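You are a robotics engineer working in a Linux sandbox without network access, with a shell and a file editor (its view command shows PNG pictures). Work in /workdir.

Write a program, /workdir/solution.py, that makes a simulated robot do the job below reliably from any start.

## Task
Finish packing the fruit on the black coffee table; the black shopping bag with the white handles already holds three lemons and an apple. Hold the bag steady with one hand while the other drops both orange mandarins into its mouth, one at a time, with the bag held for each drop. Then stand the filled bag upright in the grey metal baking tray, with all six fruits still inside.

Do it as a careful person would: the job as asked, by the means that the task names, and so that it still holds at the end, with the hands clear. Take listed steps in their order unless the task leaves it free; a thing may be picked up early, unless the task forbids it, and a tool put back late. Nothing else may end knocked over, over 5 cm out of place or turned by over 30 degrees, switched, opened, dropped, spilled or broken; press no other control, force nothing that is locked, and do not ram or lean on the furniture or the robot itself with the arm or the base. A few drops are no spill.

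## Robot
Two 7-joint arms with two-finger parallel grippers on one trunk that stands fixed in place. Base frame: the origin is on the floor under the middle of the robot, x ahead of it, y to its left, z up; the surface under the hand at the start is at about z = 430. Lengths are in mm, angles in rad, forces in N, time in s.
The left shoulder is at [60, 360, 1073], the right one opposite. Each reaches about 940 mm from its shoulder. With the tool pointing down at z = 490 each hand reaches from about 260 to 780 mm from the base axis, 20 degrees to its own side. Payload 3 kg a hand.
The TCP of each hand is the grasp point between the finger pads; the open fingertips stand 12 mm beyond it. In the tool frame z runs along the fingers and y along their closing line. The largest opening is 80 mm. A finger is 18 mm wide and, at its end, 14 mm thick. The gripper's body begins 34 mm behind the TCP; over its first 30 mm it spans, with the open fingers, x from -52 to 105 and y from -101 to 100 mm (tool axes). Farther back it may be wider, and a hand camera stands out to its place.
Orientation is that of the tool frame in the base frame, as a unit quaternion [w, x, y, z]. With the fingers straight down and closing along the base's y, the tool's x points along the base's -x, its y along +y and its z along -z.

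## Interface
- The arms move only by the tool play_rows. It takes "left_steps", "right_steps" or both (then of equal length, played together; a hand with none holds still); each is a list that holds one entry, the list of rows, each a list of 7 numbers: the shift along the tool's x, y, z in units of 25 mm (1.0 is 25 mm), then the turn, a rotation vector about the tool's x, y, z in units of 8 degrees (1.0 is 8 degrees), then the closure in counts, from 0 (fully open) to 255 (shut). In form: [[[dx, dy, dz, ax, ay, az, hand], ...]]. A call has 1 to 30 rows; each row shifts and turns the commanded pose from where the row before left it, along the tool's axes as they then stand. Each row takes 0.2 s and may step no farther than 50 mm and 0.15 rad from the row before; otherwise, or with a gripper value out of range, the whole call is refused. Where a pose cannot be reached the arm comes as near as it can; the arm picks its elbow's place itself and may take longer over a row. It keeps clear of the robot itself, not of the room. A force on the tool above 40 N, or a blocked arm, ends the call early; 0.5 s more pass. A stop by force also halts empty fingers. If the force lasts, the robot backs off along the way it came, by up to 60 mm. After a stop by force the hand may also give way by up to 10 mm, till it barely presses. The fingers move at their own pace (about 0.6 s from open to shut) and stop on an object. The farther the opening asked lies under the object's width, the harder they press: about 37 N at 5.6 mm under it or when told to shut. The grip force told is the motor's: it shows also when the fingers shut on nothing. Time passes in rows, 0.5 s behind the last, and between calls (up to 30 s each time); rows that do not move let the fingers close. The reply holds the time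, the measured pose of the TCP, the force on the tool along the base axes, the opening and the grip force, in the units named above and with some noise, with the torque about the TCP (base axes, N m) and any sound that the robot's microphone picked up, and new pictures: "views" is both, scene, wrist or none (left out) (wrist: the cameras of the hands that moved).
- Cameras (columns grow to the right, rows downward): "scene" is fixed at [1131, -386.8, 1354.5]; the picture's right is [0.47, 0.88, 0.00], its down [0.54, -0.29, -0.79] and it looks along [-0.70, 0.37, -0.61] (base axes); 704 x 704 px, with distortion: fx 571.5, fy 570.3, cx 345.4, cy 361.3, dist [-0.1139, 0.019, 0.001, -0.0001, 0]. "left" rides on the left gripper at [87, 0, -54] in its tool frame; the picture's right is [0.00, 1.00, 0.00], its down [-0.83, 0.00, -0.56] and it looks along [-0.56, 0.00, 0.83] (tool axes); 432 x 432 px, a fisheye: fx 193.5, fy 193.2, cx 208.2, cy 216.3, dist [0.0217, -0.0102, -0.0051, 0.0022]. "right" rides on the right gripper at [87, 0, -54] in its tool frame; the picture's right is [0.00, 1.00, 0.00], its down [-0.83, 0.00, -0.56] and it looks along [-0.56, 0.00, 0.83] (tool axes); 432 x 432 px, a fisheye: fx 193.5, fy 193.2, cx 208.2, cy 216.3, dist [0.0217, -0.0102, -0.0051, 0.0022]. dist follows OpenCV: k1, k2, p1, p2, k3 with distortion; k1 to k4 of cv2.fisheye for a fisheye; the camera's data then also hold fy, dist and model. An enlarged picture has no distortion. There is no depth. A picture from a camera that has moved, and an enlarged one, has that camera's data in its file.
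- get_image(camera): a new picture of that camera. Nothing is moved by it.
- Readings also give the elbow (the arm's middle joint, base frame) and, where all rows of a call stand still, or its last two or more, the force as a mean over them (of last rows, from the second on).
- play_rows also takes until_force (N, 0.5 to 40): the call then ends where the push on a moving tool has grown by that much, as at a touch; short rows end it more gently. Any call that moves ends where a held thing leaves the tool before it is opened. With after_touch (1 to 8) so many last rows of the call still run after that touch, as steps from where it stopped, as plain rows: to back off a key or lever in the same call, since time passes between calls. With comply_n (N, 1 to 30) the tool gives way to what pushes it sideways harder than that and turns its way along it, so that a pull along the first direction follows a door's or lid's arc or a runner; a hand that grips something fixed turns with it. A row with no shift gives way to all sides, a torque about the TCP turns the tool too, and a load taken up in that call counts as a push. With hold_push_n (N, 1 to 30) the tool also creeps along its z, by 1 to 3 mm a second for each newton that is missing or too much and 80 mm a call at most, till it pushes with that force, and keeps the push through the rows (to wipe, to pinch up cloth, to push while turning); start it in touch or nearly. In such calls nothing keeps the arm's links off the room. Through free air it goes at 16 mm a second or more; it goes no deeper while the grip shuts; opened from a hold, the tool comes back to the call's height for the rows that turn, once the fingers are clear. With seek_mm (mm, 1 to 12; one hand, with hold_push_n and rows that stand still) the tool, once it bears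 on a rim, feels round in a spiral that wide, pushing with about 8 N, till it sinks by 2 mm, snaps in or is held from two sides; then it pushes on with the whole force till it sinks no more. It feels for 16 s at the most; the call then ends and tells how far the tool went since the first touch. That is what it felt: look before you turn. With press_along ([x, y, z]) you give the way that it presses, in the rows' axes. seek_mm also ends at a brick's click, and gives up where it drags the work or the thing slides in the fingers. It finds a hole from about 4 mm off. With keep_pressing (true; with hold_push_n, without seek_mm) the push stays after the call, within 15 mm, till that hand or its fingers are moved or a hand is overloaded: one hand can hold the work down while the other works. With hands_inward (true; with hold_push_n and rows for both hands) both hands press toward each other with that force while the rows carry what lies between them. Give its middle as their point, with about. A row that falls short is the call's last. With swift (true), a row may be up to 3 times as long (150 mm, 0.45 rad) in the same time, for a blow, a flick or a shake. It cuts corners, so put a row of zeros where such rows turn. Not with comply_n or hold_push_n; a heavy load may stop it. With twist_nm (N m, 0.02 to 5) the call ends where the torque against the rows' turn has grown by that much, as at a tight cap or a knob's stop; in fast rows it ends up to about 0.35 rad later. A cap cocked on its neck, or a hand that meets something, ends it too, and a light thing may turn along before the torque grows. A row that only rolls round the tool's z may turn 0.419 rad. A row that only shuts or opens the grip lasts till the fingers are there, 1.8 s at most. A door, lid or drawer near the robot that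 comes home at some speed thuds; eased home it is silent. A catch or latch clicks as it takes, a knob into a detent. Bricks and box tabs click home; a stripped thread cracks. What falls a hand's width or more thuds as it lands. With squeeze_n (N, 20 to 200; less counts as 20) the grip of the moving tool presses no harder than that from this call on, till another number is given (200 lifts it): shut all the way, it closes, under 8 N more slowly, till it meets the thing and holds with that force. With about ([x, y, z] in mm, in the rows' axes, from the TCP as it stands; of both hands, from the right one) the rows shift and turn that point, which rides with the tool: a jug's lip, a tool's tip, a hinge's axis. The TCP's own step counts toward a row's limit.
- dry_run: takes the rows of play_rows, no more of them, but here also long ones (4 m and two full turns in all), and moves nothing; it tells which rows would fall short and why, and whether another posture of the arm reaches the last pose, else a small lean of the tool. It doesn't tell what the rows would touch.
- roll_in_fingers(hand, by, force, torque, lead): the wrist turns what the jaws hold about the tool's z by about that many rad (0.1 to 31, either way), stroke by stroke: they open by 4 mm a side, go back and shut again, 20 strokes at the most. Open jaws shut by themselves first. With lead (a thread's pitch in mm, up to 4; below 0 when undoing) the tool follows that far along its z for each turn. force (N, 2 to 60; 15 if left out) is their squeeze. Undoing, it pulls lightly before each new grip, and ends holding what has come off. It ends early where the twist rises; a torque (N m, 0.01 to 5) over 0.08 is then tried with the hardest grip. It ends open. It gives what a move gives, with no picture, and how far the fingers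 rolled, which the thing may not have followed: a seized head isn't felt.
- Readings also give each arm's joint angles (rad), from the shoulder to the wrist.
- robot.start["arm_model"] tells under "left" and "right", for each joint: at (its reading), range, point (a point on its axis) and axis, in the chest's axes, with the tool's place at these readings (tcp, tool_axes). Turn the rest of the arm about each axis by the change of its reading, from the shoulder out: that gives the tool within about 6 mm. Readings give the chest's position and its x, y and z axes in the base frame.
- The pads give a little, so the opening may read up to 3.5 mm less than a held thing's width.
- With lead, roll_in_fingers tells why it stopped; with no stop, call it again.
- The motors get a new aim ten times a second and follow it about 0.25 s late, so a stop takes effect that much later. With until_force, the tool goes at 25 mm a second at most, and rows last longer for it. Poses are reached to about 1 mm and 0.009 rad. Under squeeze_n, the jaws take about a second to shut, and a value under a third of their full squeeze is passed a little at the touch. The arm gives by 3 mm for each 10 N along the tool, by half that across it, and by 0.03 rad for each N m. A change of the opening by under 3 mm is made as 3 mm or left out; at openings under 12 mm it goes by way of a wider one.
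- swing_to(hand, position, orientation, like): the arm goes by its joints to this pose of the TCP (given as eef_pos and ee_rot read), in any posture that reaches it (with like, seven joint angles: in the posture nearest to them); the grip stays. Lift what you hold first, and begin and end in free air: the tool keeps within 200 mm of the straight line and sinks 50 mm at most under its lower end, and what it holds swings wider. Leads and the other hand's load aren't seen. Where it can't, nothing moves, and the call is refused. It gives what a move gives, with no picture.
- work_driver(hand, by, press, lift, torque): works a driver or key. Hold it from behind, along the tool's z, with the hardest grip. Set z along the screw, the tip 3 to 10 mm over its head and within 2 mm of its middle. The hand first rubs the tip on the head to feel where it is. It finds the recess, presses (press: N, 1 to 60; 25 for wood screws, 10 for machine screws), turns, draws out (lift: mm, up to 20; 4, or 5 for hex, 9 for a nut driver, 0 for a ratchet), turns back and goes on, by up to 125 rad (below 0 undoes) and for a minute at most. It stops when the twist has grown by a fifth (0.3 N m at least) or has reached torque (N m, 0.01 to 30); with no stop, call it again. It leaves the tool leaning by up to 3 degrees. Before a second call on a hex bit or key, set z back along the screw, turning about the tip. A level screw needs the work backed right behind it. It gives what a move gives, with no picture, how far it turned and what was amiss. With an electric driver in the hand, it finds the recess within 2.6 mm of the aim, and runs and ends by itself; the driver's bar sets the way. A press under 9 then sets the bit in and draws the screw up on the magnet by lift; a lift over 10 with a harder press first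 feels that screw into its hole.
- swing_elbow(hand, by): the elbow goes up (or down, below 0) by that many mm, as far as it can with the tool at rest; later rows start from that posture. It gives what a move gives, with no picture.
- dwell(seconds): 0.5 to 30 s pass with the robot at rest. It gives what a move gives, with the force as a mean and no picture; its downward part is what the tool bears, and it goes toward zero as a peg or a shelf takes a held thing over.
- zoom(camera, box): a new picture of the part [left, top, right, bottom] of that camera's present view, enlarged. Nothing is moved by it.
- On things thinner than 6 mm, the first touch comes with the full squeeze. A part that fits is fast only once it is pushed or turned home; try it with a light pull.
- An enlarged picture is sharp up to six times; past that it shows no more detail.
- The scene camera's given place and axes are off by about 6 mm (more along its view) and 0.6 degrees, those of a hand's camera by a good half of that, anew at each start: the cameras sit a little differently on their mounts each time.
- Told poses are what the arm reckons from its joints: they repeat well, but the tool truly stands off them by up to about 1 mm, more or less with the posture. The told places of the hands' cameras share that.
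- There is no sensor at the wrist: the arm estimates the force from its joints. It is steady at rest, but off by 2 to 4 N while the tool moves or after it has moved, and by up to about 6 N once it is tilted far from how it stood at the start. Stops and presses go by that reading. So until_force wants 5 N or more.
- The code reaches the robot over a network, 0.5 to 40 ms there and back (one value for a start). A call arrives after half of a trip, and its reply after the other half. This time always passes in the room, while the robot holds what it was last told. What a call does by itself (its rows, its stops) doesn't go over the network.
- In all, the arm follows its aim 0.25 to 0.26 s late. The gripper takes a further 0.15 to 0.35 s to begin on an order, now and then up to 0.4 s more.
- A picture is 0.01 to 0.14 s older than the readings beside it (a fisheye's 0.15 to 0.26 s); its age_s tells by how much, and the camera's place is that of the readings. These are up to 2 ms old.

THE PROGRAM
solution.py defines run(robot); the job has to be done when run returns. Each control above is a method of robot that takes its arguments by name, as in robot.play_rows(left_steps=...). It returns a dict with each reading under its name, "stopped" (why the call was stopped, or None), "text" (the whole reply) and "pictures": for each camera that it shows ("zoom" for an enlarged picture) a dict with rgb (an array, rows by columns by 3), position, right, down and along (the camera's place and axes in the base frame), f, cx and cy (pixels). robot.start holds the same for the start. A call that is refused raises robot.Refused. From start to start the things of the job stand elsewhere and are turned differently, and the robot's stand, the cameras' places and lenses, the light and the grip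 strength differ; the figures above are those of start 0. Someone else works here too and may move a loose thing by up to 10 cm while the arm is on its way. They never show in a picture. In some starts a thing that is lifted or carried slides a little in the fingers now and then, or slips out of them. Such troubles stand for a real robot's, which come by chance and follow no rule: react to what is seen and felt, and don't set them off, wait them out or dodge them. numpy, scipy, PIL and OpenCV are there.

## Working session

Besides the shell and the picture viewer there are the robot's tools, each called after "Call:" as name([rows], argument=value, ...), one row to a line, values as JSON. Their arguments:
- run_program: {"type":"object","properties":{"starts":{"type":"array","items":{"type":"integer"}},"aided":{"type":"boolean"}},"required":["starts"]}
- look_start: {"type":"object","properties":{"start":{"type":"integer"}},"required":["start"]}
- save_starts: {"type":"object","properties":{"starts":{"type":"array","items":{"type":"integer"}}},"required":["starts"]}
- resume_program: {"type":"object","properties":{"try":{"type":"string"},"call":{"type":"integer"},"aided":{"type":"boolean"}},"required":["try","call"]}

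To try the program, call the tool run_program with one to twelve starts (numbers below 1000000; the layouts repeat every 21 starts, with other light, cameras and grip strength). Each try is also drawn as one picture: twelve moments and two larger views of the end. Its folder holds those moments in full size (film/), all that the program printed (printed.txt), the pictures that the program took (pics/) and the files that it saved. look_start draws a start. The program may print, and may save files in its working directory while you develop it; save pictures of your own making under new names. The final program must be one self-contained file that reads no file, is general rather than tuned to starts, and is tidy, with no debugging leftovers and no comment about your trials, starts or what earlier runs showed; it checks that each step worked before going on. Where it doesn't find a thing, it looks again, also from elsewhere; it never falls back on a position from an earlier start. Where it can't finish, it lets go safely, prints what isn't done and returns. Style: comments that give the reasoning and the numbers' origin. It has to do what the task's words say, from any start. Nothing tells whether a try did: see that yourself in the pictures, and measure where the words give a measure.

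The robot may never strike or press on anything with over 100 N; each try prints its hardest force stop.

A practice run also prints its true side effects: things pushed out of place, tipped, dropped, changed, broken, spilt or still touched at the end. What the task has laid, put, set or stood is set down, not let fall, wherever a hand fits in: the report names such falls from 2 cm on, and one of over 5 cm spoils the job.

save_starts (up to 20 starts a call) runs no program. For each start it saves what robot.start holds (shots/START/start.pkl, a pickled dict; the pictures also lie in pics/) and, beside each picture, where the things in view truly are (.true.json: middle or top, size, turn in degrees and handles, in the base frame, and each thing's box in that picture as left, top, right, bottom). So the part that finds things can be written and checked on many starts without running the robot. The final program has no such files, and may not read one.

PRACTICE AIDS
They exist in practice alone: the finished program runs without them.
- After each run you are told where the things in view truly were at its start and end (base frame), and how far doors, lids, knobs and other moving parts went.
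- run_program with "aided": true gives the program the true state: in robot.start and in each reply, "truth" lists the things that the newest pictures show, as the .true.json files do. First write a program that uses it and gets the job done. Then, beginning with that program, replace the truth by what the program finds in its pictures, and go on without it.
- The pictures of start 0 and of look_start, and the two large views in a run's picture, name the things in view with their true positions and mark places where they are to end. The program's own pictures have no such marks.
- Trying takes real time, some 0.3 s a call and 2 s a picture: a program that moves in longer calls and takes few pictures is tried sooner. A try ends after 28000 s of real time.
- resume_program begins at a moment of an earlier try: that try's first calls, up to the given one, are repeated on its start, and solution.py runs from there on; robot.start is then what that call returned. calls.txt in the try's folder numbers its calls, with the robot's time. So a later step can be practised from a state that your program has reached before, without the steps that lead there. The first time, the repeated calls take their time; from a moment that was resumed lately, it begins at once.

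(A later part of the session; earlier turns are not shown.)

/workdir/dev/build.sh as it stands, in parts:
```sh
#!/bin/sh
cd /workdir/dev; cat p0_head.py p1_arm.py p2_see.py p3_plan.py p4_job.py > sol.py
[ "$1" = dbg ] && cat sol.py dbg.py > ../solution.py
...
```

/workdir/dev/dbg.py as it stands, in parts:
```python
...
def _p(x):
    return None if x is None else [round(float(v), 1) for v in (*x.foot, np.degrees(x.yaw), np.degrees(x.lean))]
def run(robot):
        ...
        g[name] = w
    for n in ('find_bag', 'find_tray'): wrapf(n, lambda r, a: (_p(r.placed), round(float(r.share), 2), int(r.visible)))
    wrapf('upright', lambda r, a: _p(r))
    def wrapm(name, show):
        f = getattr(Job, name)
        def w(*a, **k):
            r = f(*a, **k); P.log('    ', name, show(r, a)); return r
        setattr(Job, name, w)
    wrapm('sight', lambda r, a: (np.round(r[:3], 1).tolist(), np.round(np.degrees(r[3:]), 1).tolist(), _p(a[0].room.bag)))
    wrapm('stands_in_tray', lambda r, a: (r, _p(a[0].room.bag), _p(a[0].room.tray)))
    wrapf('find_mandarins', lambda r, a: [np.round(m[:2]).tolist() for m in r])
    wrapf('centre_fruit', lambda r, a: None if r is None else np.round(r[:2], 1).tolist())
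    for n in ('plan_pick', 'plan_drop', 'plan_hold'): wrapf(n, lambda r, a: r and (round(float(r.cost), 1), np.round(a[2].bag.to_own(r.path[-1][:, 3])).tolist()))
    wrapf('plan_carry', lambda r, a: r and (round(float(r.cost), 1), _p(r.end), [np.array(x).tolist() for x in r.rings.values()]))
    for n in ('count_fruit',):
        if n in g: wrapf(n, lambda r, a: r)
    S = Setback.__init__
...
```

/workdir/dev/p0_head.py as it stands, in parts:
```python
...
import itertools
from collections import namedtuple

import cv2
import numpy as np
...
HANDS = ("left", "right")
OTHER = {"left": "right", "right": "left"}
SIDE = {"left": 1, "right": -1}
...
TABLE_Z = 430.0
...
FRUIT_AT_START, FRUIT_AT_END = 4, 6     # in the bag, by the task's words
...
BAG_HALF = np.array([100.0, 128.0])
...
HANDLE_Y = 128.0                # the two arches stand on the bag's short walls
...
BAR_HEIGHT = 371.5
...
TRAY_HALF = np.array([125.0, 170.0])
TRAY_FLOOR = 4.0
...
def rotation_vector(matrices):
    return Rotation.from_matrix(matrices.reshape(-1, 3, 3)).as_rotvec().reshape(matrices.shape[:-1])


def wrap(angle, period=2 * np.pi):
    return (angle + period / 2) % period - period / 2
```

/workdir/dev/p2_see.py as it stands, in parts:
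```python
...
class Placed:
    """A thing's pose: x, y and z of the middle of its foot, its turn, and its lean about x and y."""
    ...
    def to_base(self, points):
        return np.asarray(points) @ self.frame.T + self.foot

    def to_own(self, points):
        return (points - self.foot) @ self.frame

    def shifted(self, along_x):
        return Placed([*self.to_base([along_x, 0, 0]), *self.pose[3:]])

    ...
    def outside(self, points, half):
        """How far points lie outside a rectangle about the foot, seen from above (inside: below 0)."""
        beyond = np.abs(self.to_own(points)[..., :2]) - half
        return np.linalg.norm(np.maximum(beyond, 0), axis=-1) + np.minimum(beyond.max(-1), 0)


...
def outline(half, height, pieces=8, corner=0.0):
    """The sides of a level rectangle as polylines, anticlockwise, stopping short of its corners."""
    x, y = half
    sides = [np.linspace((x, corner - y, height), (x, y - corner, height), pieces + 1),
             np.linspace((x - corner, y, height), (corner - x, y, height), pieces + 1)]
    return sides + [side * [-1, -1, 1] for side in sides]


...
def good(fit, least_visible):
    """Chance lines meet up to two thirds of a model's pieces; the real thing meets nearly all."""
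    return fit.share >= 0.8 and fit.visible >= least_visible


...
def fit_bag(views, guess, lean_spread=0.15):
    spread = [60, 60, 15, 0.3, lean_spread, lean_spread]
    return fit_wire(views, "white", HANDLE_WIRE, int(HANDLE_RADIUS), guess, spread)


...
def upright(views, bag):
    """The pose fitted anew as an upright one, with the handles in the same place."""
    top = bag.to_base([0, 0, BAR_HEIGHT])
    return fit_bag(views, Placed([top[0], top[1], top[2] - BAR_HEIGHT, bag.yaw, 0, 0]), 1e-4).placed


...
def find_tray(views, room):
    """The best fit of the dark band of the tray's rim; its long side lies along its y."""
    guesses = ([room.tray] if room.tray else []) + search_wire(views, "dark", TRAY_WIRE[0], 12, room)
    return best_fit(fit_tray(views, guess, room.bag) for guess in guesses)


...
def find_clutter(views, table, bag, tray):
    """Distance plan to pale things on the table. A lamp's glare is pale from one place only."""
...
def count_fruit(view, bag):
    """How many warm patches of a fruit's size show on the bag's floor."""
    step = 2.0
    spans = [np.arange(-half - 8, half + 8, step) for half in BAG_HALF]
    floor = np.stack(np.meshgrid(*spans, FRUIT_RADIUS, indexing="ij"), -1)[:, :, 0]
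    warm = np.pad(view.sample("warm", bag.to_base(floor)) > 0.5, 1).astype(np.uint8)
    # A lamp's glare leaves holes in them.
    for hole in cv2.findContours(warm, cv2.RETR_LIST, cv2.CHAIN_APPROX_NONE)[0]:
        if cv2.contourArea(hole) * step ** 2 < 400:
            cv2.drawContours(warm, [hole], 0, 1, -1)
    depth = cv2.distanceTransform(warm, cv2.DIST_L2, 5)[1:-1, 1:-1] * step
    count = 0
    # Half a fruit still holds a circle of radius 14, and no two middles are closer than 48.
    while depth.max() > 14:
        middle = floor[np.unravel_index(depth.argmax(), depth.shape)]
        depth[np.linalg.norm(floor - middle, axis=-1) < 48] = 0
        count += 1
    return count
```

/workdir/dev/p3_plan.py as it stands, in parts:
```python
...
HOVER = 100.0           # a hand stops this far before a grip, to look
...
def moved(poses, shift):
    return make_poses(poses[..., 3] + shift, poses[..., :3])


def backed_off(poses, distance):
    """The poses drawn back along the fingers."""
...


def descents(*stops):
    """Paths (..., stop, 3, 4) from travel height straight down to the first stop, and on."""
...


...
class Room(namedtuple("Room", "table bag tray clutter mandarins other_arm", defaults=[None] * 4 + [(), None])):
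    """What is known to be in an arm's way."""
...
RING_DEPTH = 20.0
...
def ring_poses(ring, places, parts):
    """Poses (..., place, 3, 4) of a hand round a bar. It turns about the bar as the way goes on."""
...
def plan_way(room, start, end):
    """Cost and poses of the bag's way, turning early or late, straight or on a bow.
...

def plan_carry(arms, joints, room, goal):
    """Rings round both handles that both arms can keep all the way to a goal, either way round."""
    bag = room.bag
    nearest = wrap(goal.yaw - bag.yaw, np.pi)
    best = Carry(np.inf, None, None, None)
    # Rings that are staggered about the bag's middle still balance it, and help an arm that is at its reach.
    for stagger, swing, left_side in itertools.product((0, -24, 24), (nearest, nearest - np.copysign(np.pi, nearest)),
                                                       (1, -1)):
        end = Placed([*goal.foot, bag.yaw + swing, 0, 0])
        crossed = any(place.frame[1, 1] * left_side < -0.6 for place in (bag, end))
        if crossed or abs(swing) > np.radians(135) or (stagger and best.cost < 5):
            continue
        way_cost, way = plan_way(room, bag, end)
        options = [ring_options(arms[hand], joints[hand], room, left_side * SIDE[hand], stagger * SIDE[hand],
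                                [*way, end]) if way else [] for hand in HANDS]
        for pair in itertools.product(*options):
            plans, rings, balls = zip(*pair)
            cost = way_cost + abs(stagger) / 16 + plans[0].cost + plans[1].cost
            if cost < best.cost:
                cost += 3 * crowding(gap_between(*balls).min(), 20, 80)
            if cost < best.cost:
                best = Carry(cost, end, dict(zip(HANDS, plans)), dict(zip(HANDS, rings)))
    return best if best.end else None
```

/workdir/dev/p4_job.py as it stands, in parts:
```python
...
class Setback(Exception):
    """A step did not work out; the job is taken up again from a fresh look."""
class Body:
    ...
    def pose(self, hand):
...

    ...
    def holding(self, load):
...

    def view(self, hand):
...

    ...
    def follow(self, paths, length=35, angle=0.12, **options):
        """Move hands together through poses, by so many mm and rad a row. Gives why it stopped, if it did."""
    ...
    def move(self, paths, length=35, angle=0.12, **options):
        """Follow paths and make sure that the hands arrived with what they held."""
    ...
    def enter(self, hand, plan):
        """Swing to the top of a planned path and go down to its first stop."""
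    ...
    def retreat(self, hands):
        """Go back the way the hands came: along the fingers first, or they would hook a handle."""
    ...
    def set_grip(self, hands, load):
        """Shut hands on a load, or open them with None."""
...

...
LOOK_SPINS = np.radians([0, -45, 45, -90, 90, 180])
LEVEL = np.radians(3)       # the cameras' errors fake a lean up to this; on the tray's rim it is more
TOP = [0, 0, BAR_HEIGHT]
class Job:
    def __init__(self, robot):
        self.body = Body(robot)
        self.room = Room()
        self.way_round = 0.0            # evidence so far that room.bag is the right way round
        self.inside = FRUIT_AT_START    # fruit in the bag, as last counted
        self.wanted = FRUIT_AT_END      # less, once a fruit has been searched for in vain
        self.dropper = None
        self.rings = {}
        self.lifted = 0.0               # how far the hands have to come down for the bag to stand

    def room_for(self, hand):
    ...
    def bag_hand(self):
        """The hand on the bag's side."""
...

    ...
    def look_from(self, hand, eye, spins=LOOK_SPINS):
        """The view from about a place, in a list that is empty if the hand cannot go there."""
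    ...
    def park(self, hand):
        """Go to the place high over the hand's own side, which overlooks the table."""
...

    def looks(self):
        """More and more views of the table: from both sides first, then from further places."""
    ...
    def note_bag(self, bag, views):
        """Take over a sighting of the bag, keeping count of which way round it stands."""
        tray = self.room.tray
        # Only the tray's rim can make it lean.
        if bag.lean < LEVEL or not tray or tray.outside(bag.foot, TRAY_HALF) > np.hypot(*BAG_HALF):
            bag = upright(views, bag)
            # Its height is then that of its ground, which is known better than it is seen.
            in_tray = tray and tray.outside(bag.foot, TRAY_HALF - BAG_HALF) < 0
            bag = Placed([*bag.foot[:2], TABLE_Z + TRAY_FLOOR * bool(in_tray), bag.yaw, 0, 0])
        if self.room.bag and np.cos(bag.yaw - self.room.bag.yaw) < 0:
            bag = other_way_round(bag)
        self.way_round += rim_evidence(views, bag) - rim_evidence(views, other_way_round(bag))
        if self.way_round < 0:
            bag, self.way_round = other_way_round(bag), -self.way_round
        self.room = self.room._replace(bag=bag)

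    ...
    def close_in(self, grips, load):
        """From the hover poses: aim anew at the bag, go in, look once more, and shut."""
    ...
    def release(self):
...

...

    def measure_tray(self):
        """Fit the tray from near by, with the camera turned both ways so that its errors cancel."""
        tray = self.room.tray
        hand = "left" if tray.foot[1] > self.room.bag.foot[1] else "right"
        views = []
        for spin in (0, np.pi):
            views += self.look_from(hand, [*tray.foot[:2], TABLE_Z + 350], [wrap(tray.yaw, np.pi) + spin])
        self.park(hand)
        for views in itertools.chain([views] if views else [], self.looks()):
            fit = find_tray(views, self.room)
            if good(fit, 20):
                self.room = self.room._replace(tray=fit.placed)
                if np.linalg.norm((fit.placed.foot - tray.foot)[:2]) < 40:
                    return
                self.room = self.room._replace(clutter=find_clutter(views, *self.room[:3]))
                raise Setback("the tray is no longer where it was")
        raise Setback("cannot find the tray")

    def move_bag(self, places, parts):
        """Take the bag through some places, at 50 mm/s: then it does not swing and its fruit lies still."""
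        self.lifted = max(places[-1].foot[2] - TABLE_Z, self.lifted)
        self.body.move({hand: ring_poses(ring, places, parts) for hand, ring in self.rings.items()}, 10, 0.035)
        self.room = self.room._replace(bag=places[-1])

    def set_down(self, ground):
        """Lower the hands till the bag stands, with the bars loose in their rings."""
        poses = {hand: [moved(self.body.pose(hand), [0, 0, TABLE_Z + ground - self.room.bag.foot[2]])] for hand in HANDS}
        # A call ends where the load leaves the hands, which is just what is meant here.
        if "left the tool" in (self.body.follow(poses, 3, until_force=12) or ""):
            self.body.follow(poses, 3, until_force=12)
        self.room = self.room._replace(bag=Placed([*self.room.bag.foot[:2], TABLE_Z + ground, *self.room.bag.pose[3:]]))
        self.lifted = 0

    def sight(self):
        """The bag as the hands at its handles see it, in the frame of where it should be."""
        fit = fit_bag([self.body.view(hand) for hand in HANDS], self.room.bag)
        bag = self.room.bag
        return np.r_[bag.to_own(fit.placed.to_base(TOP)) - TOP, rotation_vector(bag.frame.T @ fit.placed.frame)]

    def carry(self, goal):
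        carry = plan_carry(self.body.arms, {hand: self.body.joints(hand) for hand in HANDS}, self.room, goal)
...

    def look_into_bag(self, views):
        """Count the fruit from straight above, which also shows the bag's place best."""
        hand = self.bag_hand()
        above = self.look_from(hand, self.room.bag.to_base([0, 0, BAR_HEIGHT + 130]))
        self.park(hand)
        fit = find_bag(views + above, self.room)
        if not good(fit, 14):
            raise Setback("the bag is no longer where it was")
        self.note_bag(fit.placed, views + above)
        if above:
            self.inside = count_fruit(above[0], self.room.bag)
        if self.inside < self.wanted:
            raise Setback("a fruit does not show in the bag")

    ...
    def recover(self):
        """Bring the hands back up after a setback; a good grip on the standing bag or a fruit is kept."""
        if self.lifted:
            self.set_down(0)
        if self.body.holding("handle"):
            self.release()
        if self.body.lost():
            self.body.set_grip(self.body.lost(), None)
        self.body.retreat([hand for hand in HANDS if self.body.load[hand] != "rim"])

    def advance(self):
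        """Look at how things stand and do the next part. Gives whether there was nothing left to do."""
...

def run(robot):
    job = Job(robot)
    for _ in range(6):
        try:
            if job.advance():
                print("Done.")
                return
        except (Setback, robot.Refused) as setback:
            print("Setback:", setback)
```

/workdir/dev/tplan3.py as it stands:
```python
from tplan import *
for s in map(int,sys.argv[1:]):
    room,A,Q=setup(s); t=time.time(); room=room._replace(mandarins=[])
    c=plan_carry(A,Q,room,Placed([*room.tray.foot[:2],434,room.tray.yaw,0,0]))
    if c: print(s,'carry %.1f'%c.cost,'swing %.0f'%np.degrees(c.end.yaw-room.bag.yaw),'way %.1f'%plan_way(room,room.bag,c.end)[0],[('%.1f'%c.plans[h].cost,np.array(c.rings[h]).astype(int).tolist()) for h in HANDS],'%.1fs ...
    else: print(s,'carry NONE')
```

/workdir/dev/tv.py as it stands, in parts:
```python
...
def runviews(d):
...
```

View /workdir/dev/v.png

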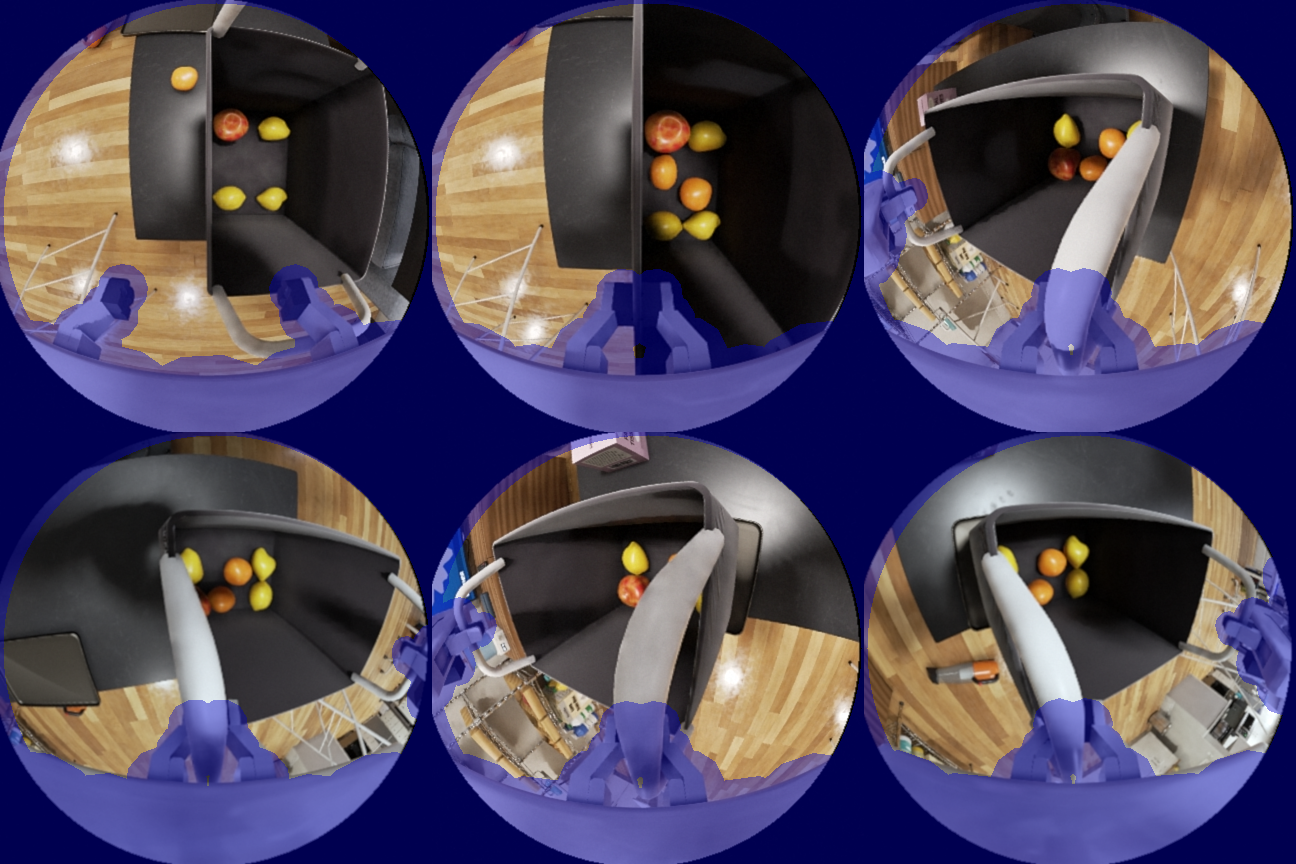

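```bash
cd /workdir/dev && python3 - <<'E'
s=open('p2_see.py').read()
a=s.index('    depth = cv2.distanceTransform(warm')
s=s[:a]+'''    # Each fruit is taken away with the largest circle that fits it. Half a fruit still holds a
    # circle of radius 14; a lemon's tips, which are left over, do not.
    for count in itertools.count():
        _, radius, _, middle = cv2.minMaxLoc(cv2.distanceTransform(warm, cv2.DIST_L2, 5))
        if radius * step < 14:
            return count
        cv2.circle(warm, middle, int(radius + 7 / step), 0, -1)
'''
open('p2_see.py','w').write(s)

s=open('p3_plan.py').read()
s=s.replace('''def plan_carry(arms, joints, room, goal):
    """Rings round both handles that both arms can keep all the way to a goal, either way round."""''','''def plan_carry(arms, joints, room, goal, balance):
    """Rings round both handles that both arms can keep all the way to a goal, either way round.

    `balance` is the place along the bars that lies over the middle of the bag's weight.
    """''')
s=s.replace("# Rings that are staggered about the bag's middle still balance it,","# Rings that are staggered about that place still balance the bag,")
s=s.replace('''left_side * SIDE[hand], stagger * SIDE[hand],
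                                [*way, end])''','''left_side * SIDE[hand],
                                balance + stagger * SIDE[hand], [*way, end])''')
open('p3_plan.py','w').write(s)

s=open('p4_job.py').read()
s=s.replace('''        self.lifted = 0.0               # how far the hands have to come down for the bag to stand
''','''        self.balance = 0.0              # the place along the bars at which the bag hangs upright
        self.turned_back = False
''')
a=s.index('    def measure_tray'); b=s.index('    def look_into_bag')
s=s[:a]+'''    def measure_tray(self):
        """Fit the tray from near by: from straight above, or from all sides if the bag stands on it."""
        tray, bag = self.room.tray, self.room.bag
        yaw = wrap(tray.yaw, np.pi)
        if self.near_tray(bag, 0):
            spots = [([x, y, 470], LOOK_SPINS) for x, y in ((0, 270), (230, 0), (0, -270), (-230, 0))]
        else:
            spots = [([0, 0, 350], [yaw + spin]) for spin in (0, np.pi)]    # both ways round, so that errors cancel
        views = []
        for spot, spins in spots:
            eye = tray.to_base(spot)
            hand = "left" if eye[1] > 0 else "right"
            self.park(OTHER[hand])
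            views += self.look_from(hand, eye, spins)
        for views in itertools.chain([views] if views else [], self.looks()):
            fit = find_tray(views, self.room)
            if good(fit, 20):
                self.room = self.room._replace(tray=fit.placed)
                if np.linalg.norm((fit.placed.foot - tray.foot)[:2]) < 40:
                    return
                self.room = self.room._replace(clutter=find_clutter(views, *self.room[:3]))
                raise Setback("the tray is no longer where it was")
        raise Setback("cannot find the tray")

    def near_tray(self, bag, margin):
        """Whether the bag's foot lies over a part of the tray, give or take a margin."""
        tray = self.room.tray
        return bool(tray) and tray.outside(bag.to_base(np.vstack(outline(BAG_HALF, 0))), TRAY_HALF).min() < margin

    def move_bag(self, places, parts):
        """Take the bag through some places, at 50 mm/s: then it hardly swings and its fruit lies still."""
        self.body.move({hand: ring_poses(ring, places, parts) for hand, ring in self.rings.items()}, 10, 0.035)
        self.room = self.room._replace(bag=places[-1])

    def set_down(self):
        """Lower the hands till the bag stands, with the bars loose in their rings."""
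        bag = self.room.bag
        ground = TABLE_Z + TRAY_FLOOR * self.near_tray(bag, 0)
        paths = {}
        for hand in HANDS:
            bar_z = backed_off(self.body.pose(hand), RING_DEPTH)[2, 3]
            paths[hand] = [moved(self.body.pose(hand), [0, 0, min(ground + BAR_HEIGHT - bar_z, 0)])]
        # A call may end where the load leaves the hands, which is just what is meant here.
        if "left the tool" in (self.body.follow(paths, 3, until_force=12) or ""):
            self.body.follow(paths, 3, until_force=12)
        self.room = self.room._replace(bag=Placed([*bag.foot[:2], ground, bag.yaw, 0, 0]))

    def sight(self):
        """How the hands at the handles see the bag, against its planned pose: its top's shift, its turn, the views.

        The cameras' errors are large so near by, but they stay the same, so changes can be trusted.
        """
        views = [self.body.view(hand) for hand in HANDS]
        fit, bag = fit_bag(views, self.room.bag), self.room.bag
        if fit.share < 0.5:
            raise Setback("the handles have left the hands")
        return bag.to_own(fit.placed.to_base(TOP)) - TOP, rotation_vector(bag.frame.T @ fit.placed.frame), views

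    def check_hanging(self, standing):
        """Shut fingers cannot tell whether they hold a bar, but the bag sinks or tilts if one is out."""
        shift, twist, views = self.sight()
        # In the rings it sinks by 6. With one handle out, the other end on the table, it tilts by 6 deg.
        if shift[2] - standing[0][2] < -18 or abs(twist[0] - standing[1][0]) > np.radians(4.5):
            raise Setback("the bag does not hang from both hands")
        return views

    def find_balance(self, standing):
        """Lift the bag and set it down again, till it stays where it was.

        Hanging askew, it lands with its foot shifted; as it rights itself, the bars slide through the
        rings until these are over its weight. Else it might land on the tray's rim.
        """
        for _ in range(3):
            bag = self.room.bag
            self.move_bag([Placed(bag.pose + [0, 0, 28, 0, 0, 0])], [0])
            self.check_hanging(standing)
            self.set_down()
            shift, twist, _ = self.sight()
            slide, spin = shift[0] - standing[0][0], twist[2] - standing[1][2]
            self.room = self.room._replace(bag=Placed(bag.shifted(slide).pose + [0, 0, 0, spin, 0, 0]))
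            self.rings = {hand: ring._replace(along=ring.along - slide + ring.side * HANDLE_Y * spin)
                          for hand, ring in self.rings.items()}
            self.balance -= slide
            if abs(slide) < 10:
                return

    def tray_has_moved(self, views):
        """From over the tray, its ends show beside the hanging bag."""
        fit = find_tray(views, self.room)
        return fit.share < 0.6 or np.linalg.norm((fit.placed.foot - self.room.tray.foot)[:2]) > 15

    def stand_in_tray(self):
        self.measure_tray()
        for hand in HANDS:
            self.park(hand)
        goal = Placed([*self.room.tray.foot[:2], TABLE_Z + TRAY_FLOOR, self.room.tray.yaw, 0, 0])
        joints = {hand: self.body.joints(hand) for hand in HANDS}
        carry = plan_carry(self.body.arms, joints, self.room, goal, self.balance)
        if carry is None:
            raise Setback("the arms cannot carry the bag to the tray")
        for hand in (self.bag_hand(), OTHER[self.bag_hand()]):
            self.body.enter(hand, carry.plans[hand])
        self.rings = carry.rings
        self.close_in({hand: ring_poses(ring, [self.room.bag], [0])[0] for hand, ring in self.rings.items()}, "handle")
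        standing = self.sight()
        if not self.near_tray(self.room.bag, 0):
            self.find_balance(standing)
        _, way = plan_way(self.room, self.room.bag, carry.end)
        if not way:
            raise Setback("the bag has no free way")
        parts = np.linspace(0, 1, len(way))
        for stretch in (slice(0, 1), slice(1, 6), slice(6, None)):
            self.move_bag(way[stretch], parts[stretch])
            views = self.check_hanging(standing)
        # Only once: if the tray is merely hard to see from here, the last look will judge.
        if not self.turned_back and self.tray_has_moved(views):
            self.turned_back = True
            self.move_bag(way[::-1], parts[::-1])
            raise Setback("the tray is no longer where it was")
        self.set_down()
        self.sight()
        self.body.set_grip(HANDS, None)
        self.body.follow({hand: [backed_off(self.body.pose(hand), HOVER)] for hand in HANDS}, 25)
        self.sight()
        self.body.way_back = {hand: [descents(self.body.pose(hand))[0]] for hand in HANDS}
        self.body.retreat(HANDS)

'''+s[b:]
s=s.replace('''        tray = self.room.tray
        # Only the tray's rim can make it lean.
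        if bag.lean < LEVEL or not tray or tray.outside(bag.foot, TRAY_HALF) > np.hypot(*BAG_HALF):
            bag = upright(views, bag)
            # Its height is then that of its ground, which is known better than it is seen.
            in_tray = tray and tray.outside(bag.foot, TRAY_HALF - BAG_HALF) < 0
            bag = Placed([*bag.foot[:2], TABLE_Z + TRAY_FLOOR * bool(in_tray), bag.yaw, 0, 0])
''','''        # Only the tray's rim can make it lean.
        if bag.lean < LEVEL or not self.near_tray(bag, 20):
            bag = upright(views, bag)
            # Its height is then that of its ground, which is known better than it is seen.
            bag = Placed([*bag.foot[:2], TABLE_Z + TRAY_FLOOR * self.near_tray(bag, 0), bag.yaw, 0, 0])
''')
s=s.replace('''        if self.lifted:
            self.set_down(0)
        if self.body.holding("handle"):
            self.release()
''','''        if self.body.holding("handle"):
            self.set_down()
            self.release()
''')
a=s.index('def run(robot)')
s=s[:a].rstrip()+'''

    def let_go(self):
        """End with empty hands, clear of everything; one step's failing does not hold up the next."""
        steps = [self.recover, *(partial(self.put_down, hand, False) for hand in self.body.holding("mandarin")),
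                 self.release, *(partial(self.park, hand) for hand in HANDS)]
        for step in steps:
            try:
                step()
            except (Setback, self.body.robot.Refused) as setback:
                print("While letting go:", setback)


def run(robot):
    job = Job(robot)
    standing = False
    # Three rounds do it when all goes well: pack, carry, check.
    for _ in range(12):
        try:
            standing = job.advance()
        except (Setback, robot.Refused) as setback:
            print("Setback:", setback)
        if standing:
            break
    else:
        job.let_go()
        print("Not done: the bag has not been seen to stand upright in the tray.")
    if job.inside < FRUIT_AT_END:
        print(f"Not done: only {job.inside} of the {FRUIT_AT_END} fruits show in the bag.")
    elif standing:
        print("Done: the bag stands in the tray with all its fruit.")
'''
open('p4_job.py','w').write(s)
s=open('p0_head.py').read()
s=s.replace("from collections import namedtuple\n","from collections import namedtuple\nfrom functools import partial\n")
open('p0_head.py','w').write(s)
s=open('dbg.py').read()
s=s.replace("(np.round(r[:3], 1).tolist(), np.round(np.degrees(r[3:]), 1).tolist(), _p(a[0].room.bag))","(np.round(r[0], 1).tolist(), np.round(np.degrees(r[1]), 1).tolist(), _p(a[0].room.bag))")
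open('dbg.py','w').write(s)
E
sed -i 's/room.tray.yaw,0,0]))$/room.tray.yaw,0,0]),0)/' tplan3.py
./build.sh dbg; cat > t22.py <<'E'
from sets import *
import sys
for f in sorted(glob.glob(f'/workdir/runs/{sys.argv[1]}/views.pkl')):
    name=f.split('/')[3]; o=[]
    for n,(v,who,r,ld,room) in runviews(name).items():
        if 'look_from<drop' in who or who.startswith('view<hold') or 'look_into' in who or (who.startswith('view<drop') and ld[list(r['pictures'])[0]]=='rim'): o.append(count_fruit(v,Placed(room[1])))
    print(name,o)
E
python3 t22.py '01[235]_*'; python3 - <<'E'
from sets import *
V=runviews('015_start2')
for g in ((85,86),(88,89),(91,92),(94,95),(100,101)):
    vs=[V[n][0] for n in g]; room=Room(*[Placed(p) for p in V[g[0]][4]])
    f=find_tray(vs,room); print(g,f.placed.pose,'%.2f'%f.share,f.visible)
    for d in ([60,0],[0,80],[-30,0],[0,-40]):
        f=find_tray(vs,room._replace(tray=Placed(room.tray.pose+[*d,0,0,0,0]))); print('    ',d,f.placed.pose[:2],'%.2f'%f.share,f.visible)
E
```

```text
012_start0 [5, 6]
013_start1 [5, 6]
013_start10 [5, 6]
013_start2 [5, 6]
013_start3 [5, 6]
013_start4 [5, 6]
013_start5 [5, 6]
013_start6 [5, 6]
013_start7 [5, 6]
013_start8 [5, 6]
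013_start9 [5, 6]
015_start2 [4, 5, 7, 6, 6]
(85, 86) [ 617.7 -230.   430.5   -0.1   -0.    -0. ] 0.79 34
     [60, 0] [ 617.1 -229.5] 0.76 34
     [0, 80] [ 617.1 -229.5] 0.76 34
     [-30, 0] [ 616.8 -229.9] 0.79 33
     [0, -40] [ 617.1 -229.5] 0.76 34
(88, 89) [ 615.6 -238.8  431.9   -0.1   -0.    -0. ] 0.68 28
     [60, 0] [ 615.7 -238.8] 0.68 28
     [0, 80] [ 615.7 -238.8] 0.68 28
     [-30, 0] [ 615.5 -238.7] 0.68 28
     [0, -40] [ 615.7 -238.8] 0.68 28
(91, 92) [ 625.4 -241.8  430.4   -0.1    0.     0. ] 1.00 22
     [60, 0] [ 691.6 -250. ] 0.73 22
     [0, 80] [ 572.4 -235.2] 0.59 27
     [-30, 0] [ 602.7 -238.7] 0.82 22
     [0, -40] [ 572.4 -235.2] 0.59 27
(94, 95) [ 625.2 -239.9  431.9   -0.1    0.    -0. ] 1.00 23
     [60, 0] [ 695.6 -248. ] 0.82 22
     [0, 80] [ 629.2 -240.8] 0.78 23
     [-30, 0] [ 602.  -237.2] 0.86 22
     [0, -40] [ 629.2 -240.8] 0.78 23
(100, 101) [ 622.2 -240.8  429.6   -0.1    0.    -0. ] 1.00 24
     [60, 0] [ 622.2 -240.7] 1.00 24
     [0, 80] [ 622.2 -240.7] 1.00 24
     [-30, 0] [ 622.2 -240.7] 1.00 24
     [0, -40] [ 622.2 -240.7] 1.00 24
```

```bash
cd /workdir/dev; ls; wc -l p*.py; cat p0_head.py p1_arm.py
```

```text
__pycache__
base.py
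build.sh
cam.py
data.py
dbg.py
e1.py
fits_bag.pkl
fits_tray.pkl
fits_tray0.1.pkl
fits_tray0.3.pkl
lay.py
m0.png
m1.png
m2.png
m3.png
mont.py
moved.py
o1.txt
o2.txt
old
p0_head.py
p1_arm.py
p2_see.py
p3_plan.py
p4_job.py
sets.py
sol.py
summ.py
t1.py
t10.py
t11.py
t12.py
t13.py
t14.py
t15.py
t16.py
t17.py
t18.py
t19.py
t2.py
t20.py
t21.py
t22.py
t3.py
t4.py
t5.py
t6.py
t7.py
t8.py
t9.py
tplan.py
tplan2.py
tplan3.py
tsee.py
tv.py
v.png
   63 p0_head.py
  112 p1_arm.py
  335 p2_see.py
  325 p3_plan.py
  585 p4_job.py
 1420 total
"""Drop two mandarins into a held shopping bag, then stand the bag in the baking tray.

Lengths are in mm and forces in N; angles are in rad, except in tables and where "deg" says so.
"""
import itertools
from collections import namedtuple
from functools import partial

import cv2
import numpy as np
from scipy.optimize import least_squares
from scipy.spatial.transform import Rotation

HANDS = ("left", "right")
OTHER = {"left": "right", "right": "left"}
SIDE = {"left": 1, "right": -1}

# Sizes of the things, as measured. Only their places are unknown.
TABLE_Z = 430.0
TABLE_HALF = np.array([275.0, 494.0])
CLUTTER_HEIGHT = 135.0          # the tissue box, the tallest other thing on the table
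FRUIT_AT_START, FRUIT_AT_END = 4, 6     # in the bag, by the task's words
FRUIT_RADIUS = 30.0
FRUIT_Z = TABLE_Z + 24          # middle of a mandarin, which is 48 high
BAG_HALF = np.array([100.0, 128.0])
BAG_HEIGHT = 301.0
WALL_X = 98.0                   # middle of a long wall, which is 3 thick
HANDLE_Y = 128.0                # the two arches stand on the bag's short walls
HANDLE_RADIUS = 7.0
HANDLE_SHIFT = 9.0              # both arches sit this far off the bag's middle, along their bar
BAR_HEIGHT = 371.5
# Middle line of half an arch: distance along the bar, height over the bag's foot.
ARCH = [(78, 304), (72, 322), (67, 343), (59, 363), (42, 371), (21, BAR_HEIGHT)]
TRAY_RIM = np.array([119.0, 163.5])     # half sizes of the dark band that the tray's rim shows
TRAY_RIM_HEIGHT = 13.0
TRAY_HALF = np.array([125.0, 170.0])
TRAY_FLOOR = 4.0
TRAY_HEIGHT = 18.0


def unit(vectors):
    return vectors / (np.linalg.norm(vectors, axis=-1, keepdims=True) + 1e-9)


def turn(axis, angle):
    """Rotation matrix about a base axis; an array of angles gives a stack of them."""
    vectors = np.multiply.outer(angle, np.eye(3)["xyz".index(axis)])
    return rotation(vectors)


def rotation(vectors):
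    """Rotation matrices of rotation vectors, for any leading shape."""
    vectors = np.asarray(vectors, float)
    return Rotation.from_rotvec(vectors.reshape(-1, 3)).as_matrix().reshape(vectors.shape + (3,))


def rotation_vector(matrices):
    return Rotation.from_matrix(matrices.reshape(-1, 3, 3)).as_rotvec().reshape(matrices.shape[:-1])


def wrap(angle, period=2 * np.pi):
    return (angle + period / 2) % period - period / 2


# ---------------------------------------------------------------- the arms

DOWN = np.diag([-1.0, 1.0, -1.0])       # fingers down, closing along the base's y

CAMERA_AT = np.array([87.0, 0.0, -54.0])
# The hand as balls (x, y, z, radius) in the tool frame, from the given sizes of palm and camera.
HAND_BALLS = np.array(
    [(0, y, z, 33) for y in (-74, -37, 0, 37, 74) for z in (-64, -88)]
    + [(-36, 0, -58, 22), (*CAMERA_AT, 24), (55, 0, -72, 22)]
    + [(0, y, -125, 32) for y in (-62, 62)]
    + [(0, 0, z, 56) for z in (-135, -185, -235)], float)


def finger_balls(opening):
    """Both fingers as balls, tips first; they thicken towards the palm."""
    return np.array([(0, side * (opening / 2 + out), z, radius)
                     for out, z, radius in ((7, 3, 11), (10, -13, 12), (18, -30, 15))
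                     for side in (-1, 1)], float)


class Arm:
    """Kinematics of one arm from the robot's own model, for many postures at once."""

    def __init__(self, hand, start):
        model = start["arm_model"][hand]
        chest, chest_axes = np.array(start["chest position"]), np.array(start["chest axes"])
        self.rest = np.array(model["at"], float)
        self.limits = np.array(model["range"], float)
        self.points = np.array(model["point"], float) @ chest_axes + chest
        self.axes = unit(np.array(model["axis"], float) @ chest_axes)
        self.tcp = np.array(model["tcp"], float) @ chest_axes + chest
        self.tool = (np.array(model["tool_axes"], float) @ chest_axes).T
        shoulder, upper, elbow, wrist = self.points[1:5]
        self.shoulder = shoulder
        fore = self.axes[4] * np.sign(self.axes[4] @ (wrist - elbow))
        side = -SIDE[hand] * self.axes[5]
        # (link, middle, radius): the links are about 125 thick, and the forearm bows towards the other arm.
        balls = [(2, shoulder + (upper - shoulder) * part, 68) for part in (0.1, 0.5, 0.85)]
        balls += [(3, elbow + self.axes[3] * out, 62) for out in (-45, 45)]
        balls += [(4, wrist - fore * back + side * out, radius) for back, out, radius in
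                  ((310, 0, 62), (230, 0, 62), (160, 50, 52), (85, 85, 42), (0, 78, 55), (0, 0, 58))]
        self.ball_link = [ball[0] for ball in balls]
        self.ball_rest = np.array([ball[1] for ball in balls])
        self.ball_radius = np.array([ball[2] for ball in balls], float)

    def links(self, joints):
        """Rotation and shift of each link against the rest posture, from the shoulder out."""
        turns = rotation((joints - self.rest)[..., None] * self.axes)
        frame, shift = np.eye(3), np.zeros(3)
        frames, shifts = [], []
        for index, point in enumerate(self.points):
            turned = frame @ turns[..., index, :, :]
            shift = shift + frame @ point - turned @ point
            frame = turned
            frames.append(frame)
            shifts.append(shift)
        return np.stack(frames, -3), np.stack(shifts, -2)

    def balls(self, joints, opening=80.0):
        """The whole arm as balls (x, y, z, radius); the six of the fingers come first."""
        frames, shifts = self.links(joints)
        hand = np.vstack([finger_balls(opening), HAND_BALLS])
        link = [6] * len(hand) + self.ball_link
        rest = np.vstack([hand[:, :3] @ self.tool.T + self.tcp, self.ball_rest])
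        middles = np.einsum("...bij,bj->...bi", frames[..., link, :, :], rest) + shifts[..., link, :]
        radii = np.broadcast_to(np.r_[hand[:, 3], self.ball_radius], middles.shape[:-1])
        return np.concatenate([middles, radii[..., None]], -1)

    def step(self, joints, poses):
        """One least-squares step towards the poses, and the miss (mm) from before that step.

        The arm's own control takes the smallest joint change too, so this foretells its elbow.
        """
        frames, shifts = self.links(joints)
        points = np.einsum("nbij,bj->nbi", frames, self.points) + shifts
        axes = np.einsum("nbij,bj->nbi", frames, self.axes)
        tcp = frames[:, 6] @ self.tcp + shifts[:, 6]
        twist = rotation_vector(poses[..., :3] @ (frames[:, 6] @ self.tool).transpose(0, 2, 1))
        error = np.hstack([(poses[..., 3] - tcp) / 1000, twist])
        columns = np.concatenate([np.cross(axes, tcp[:, None] - points) / 1000, axes], -1)
        # A joint that would run into its limit stops there, and the others make up for it.
        change, moving = np.zeros_like(joints), np.ones(joints.shape, bool)
        for _ in range(2):
            rest = error - np.einsum("nb,nbi->ni", change * ~moving, columns)
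            free = columns * moving[..., None]
            normal = free.transpose(0, 2, 1) @ free + 2e-5 * np.eye(6)
            wish = (free @ np.linalg.solve(normal, rest[..., None]))[..., 0]
            wish = wish / np.maximum(np.abs(wish).max(1, keepdims=True) / 0.5, 1) + change * ~moving
            change = np.clip(joints + wish, *self.limits.T) - joints
            moving &= np.abs(change - wish) < 1e-9
            if moving.all():
                break
        return joints + change, 1000 * np.linalg.norm(error, axis=1)

    def solve(self, poses, swivel):
        """Elbow-up postures for the poses, begun with the upper arm rolled by `swivel`, and misses."""
        way = poses[..., 3] - self.shoulder
        joints = np.tile([0, 0, 0, 1.7, 0, 0.5, 0.0], (len(poses), 1))
        joints[:, 0] = np.arctan2(way[:, 1], way[:, 0]) * self.axes[0, 2]
        joints[:, 1] = 0.3 - way[:, 2] / 550
        joints[:, 2] = swivel
        # The last joint gets the whole spin at once, the way round that lies within its range.
        tool = self.links(joints)[0][:, 6] @ self.tool
        left_over = tool.transpose(0, 2, 1) @ poses[..., :3]
        spin = np.arctan2(left_over[:, 1, 0] - left_over[:, 0, 1], left_over[:, 0, 0] + left_over[:, 1, 1])
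        middle = self.limits[6].mean()
        joints[:, 6] = middle + wrap(spin * np.sign(self.axes[6] @ self.tool[:, 2]) - middle)
        for _ in range(9):
            joints, miss = self.step(joints, poses)
        return joints, miss
```

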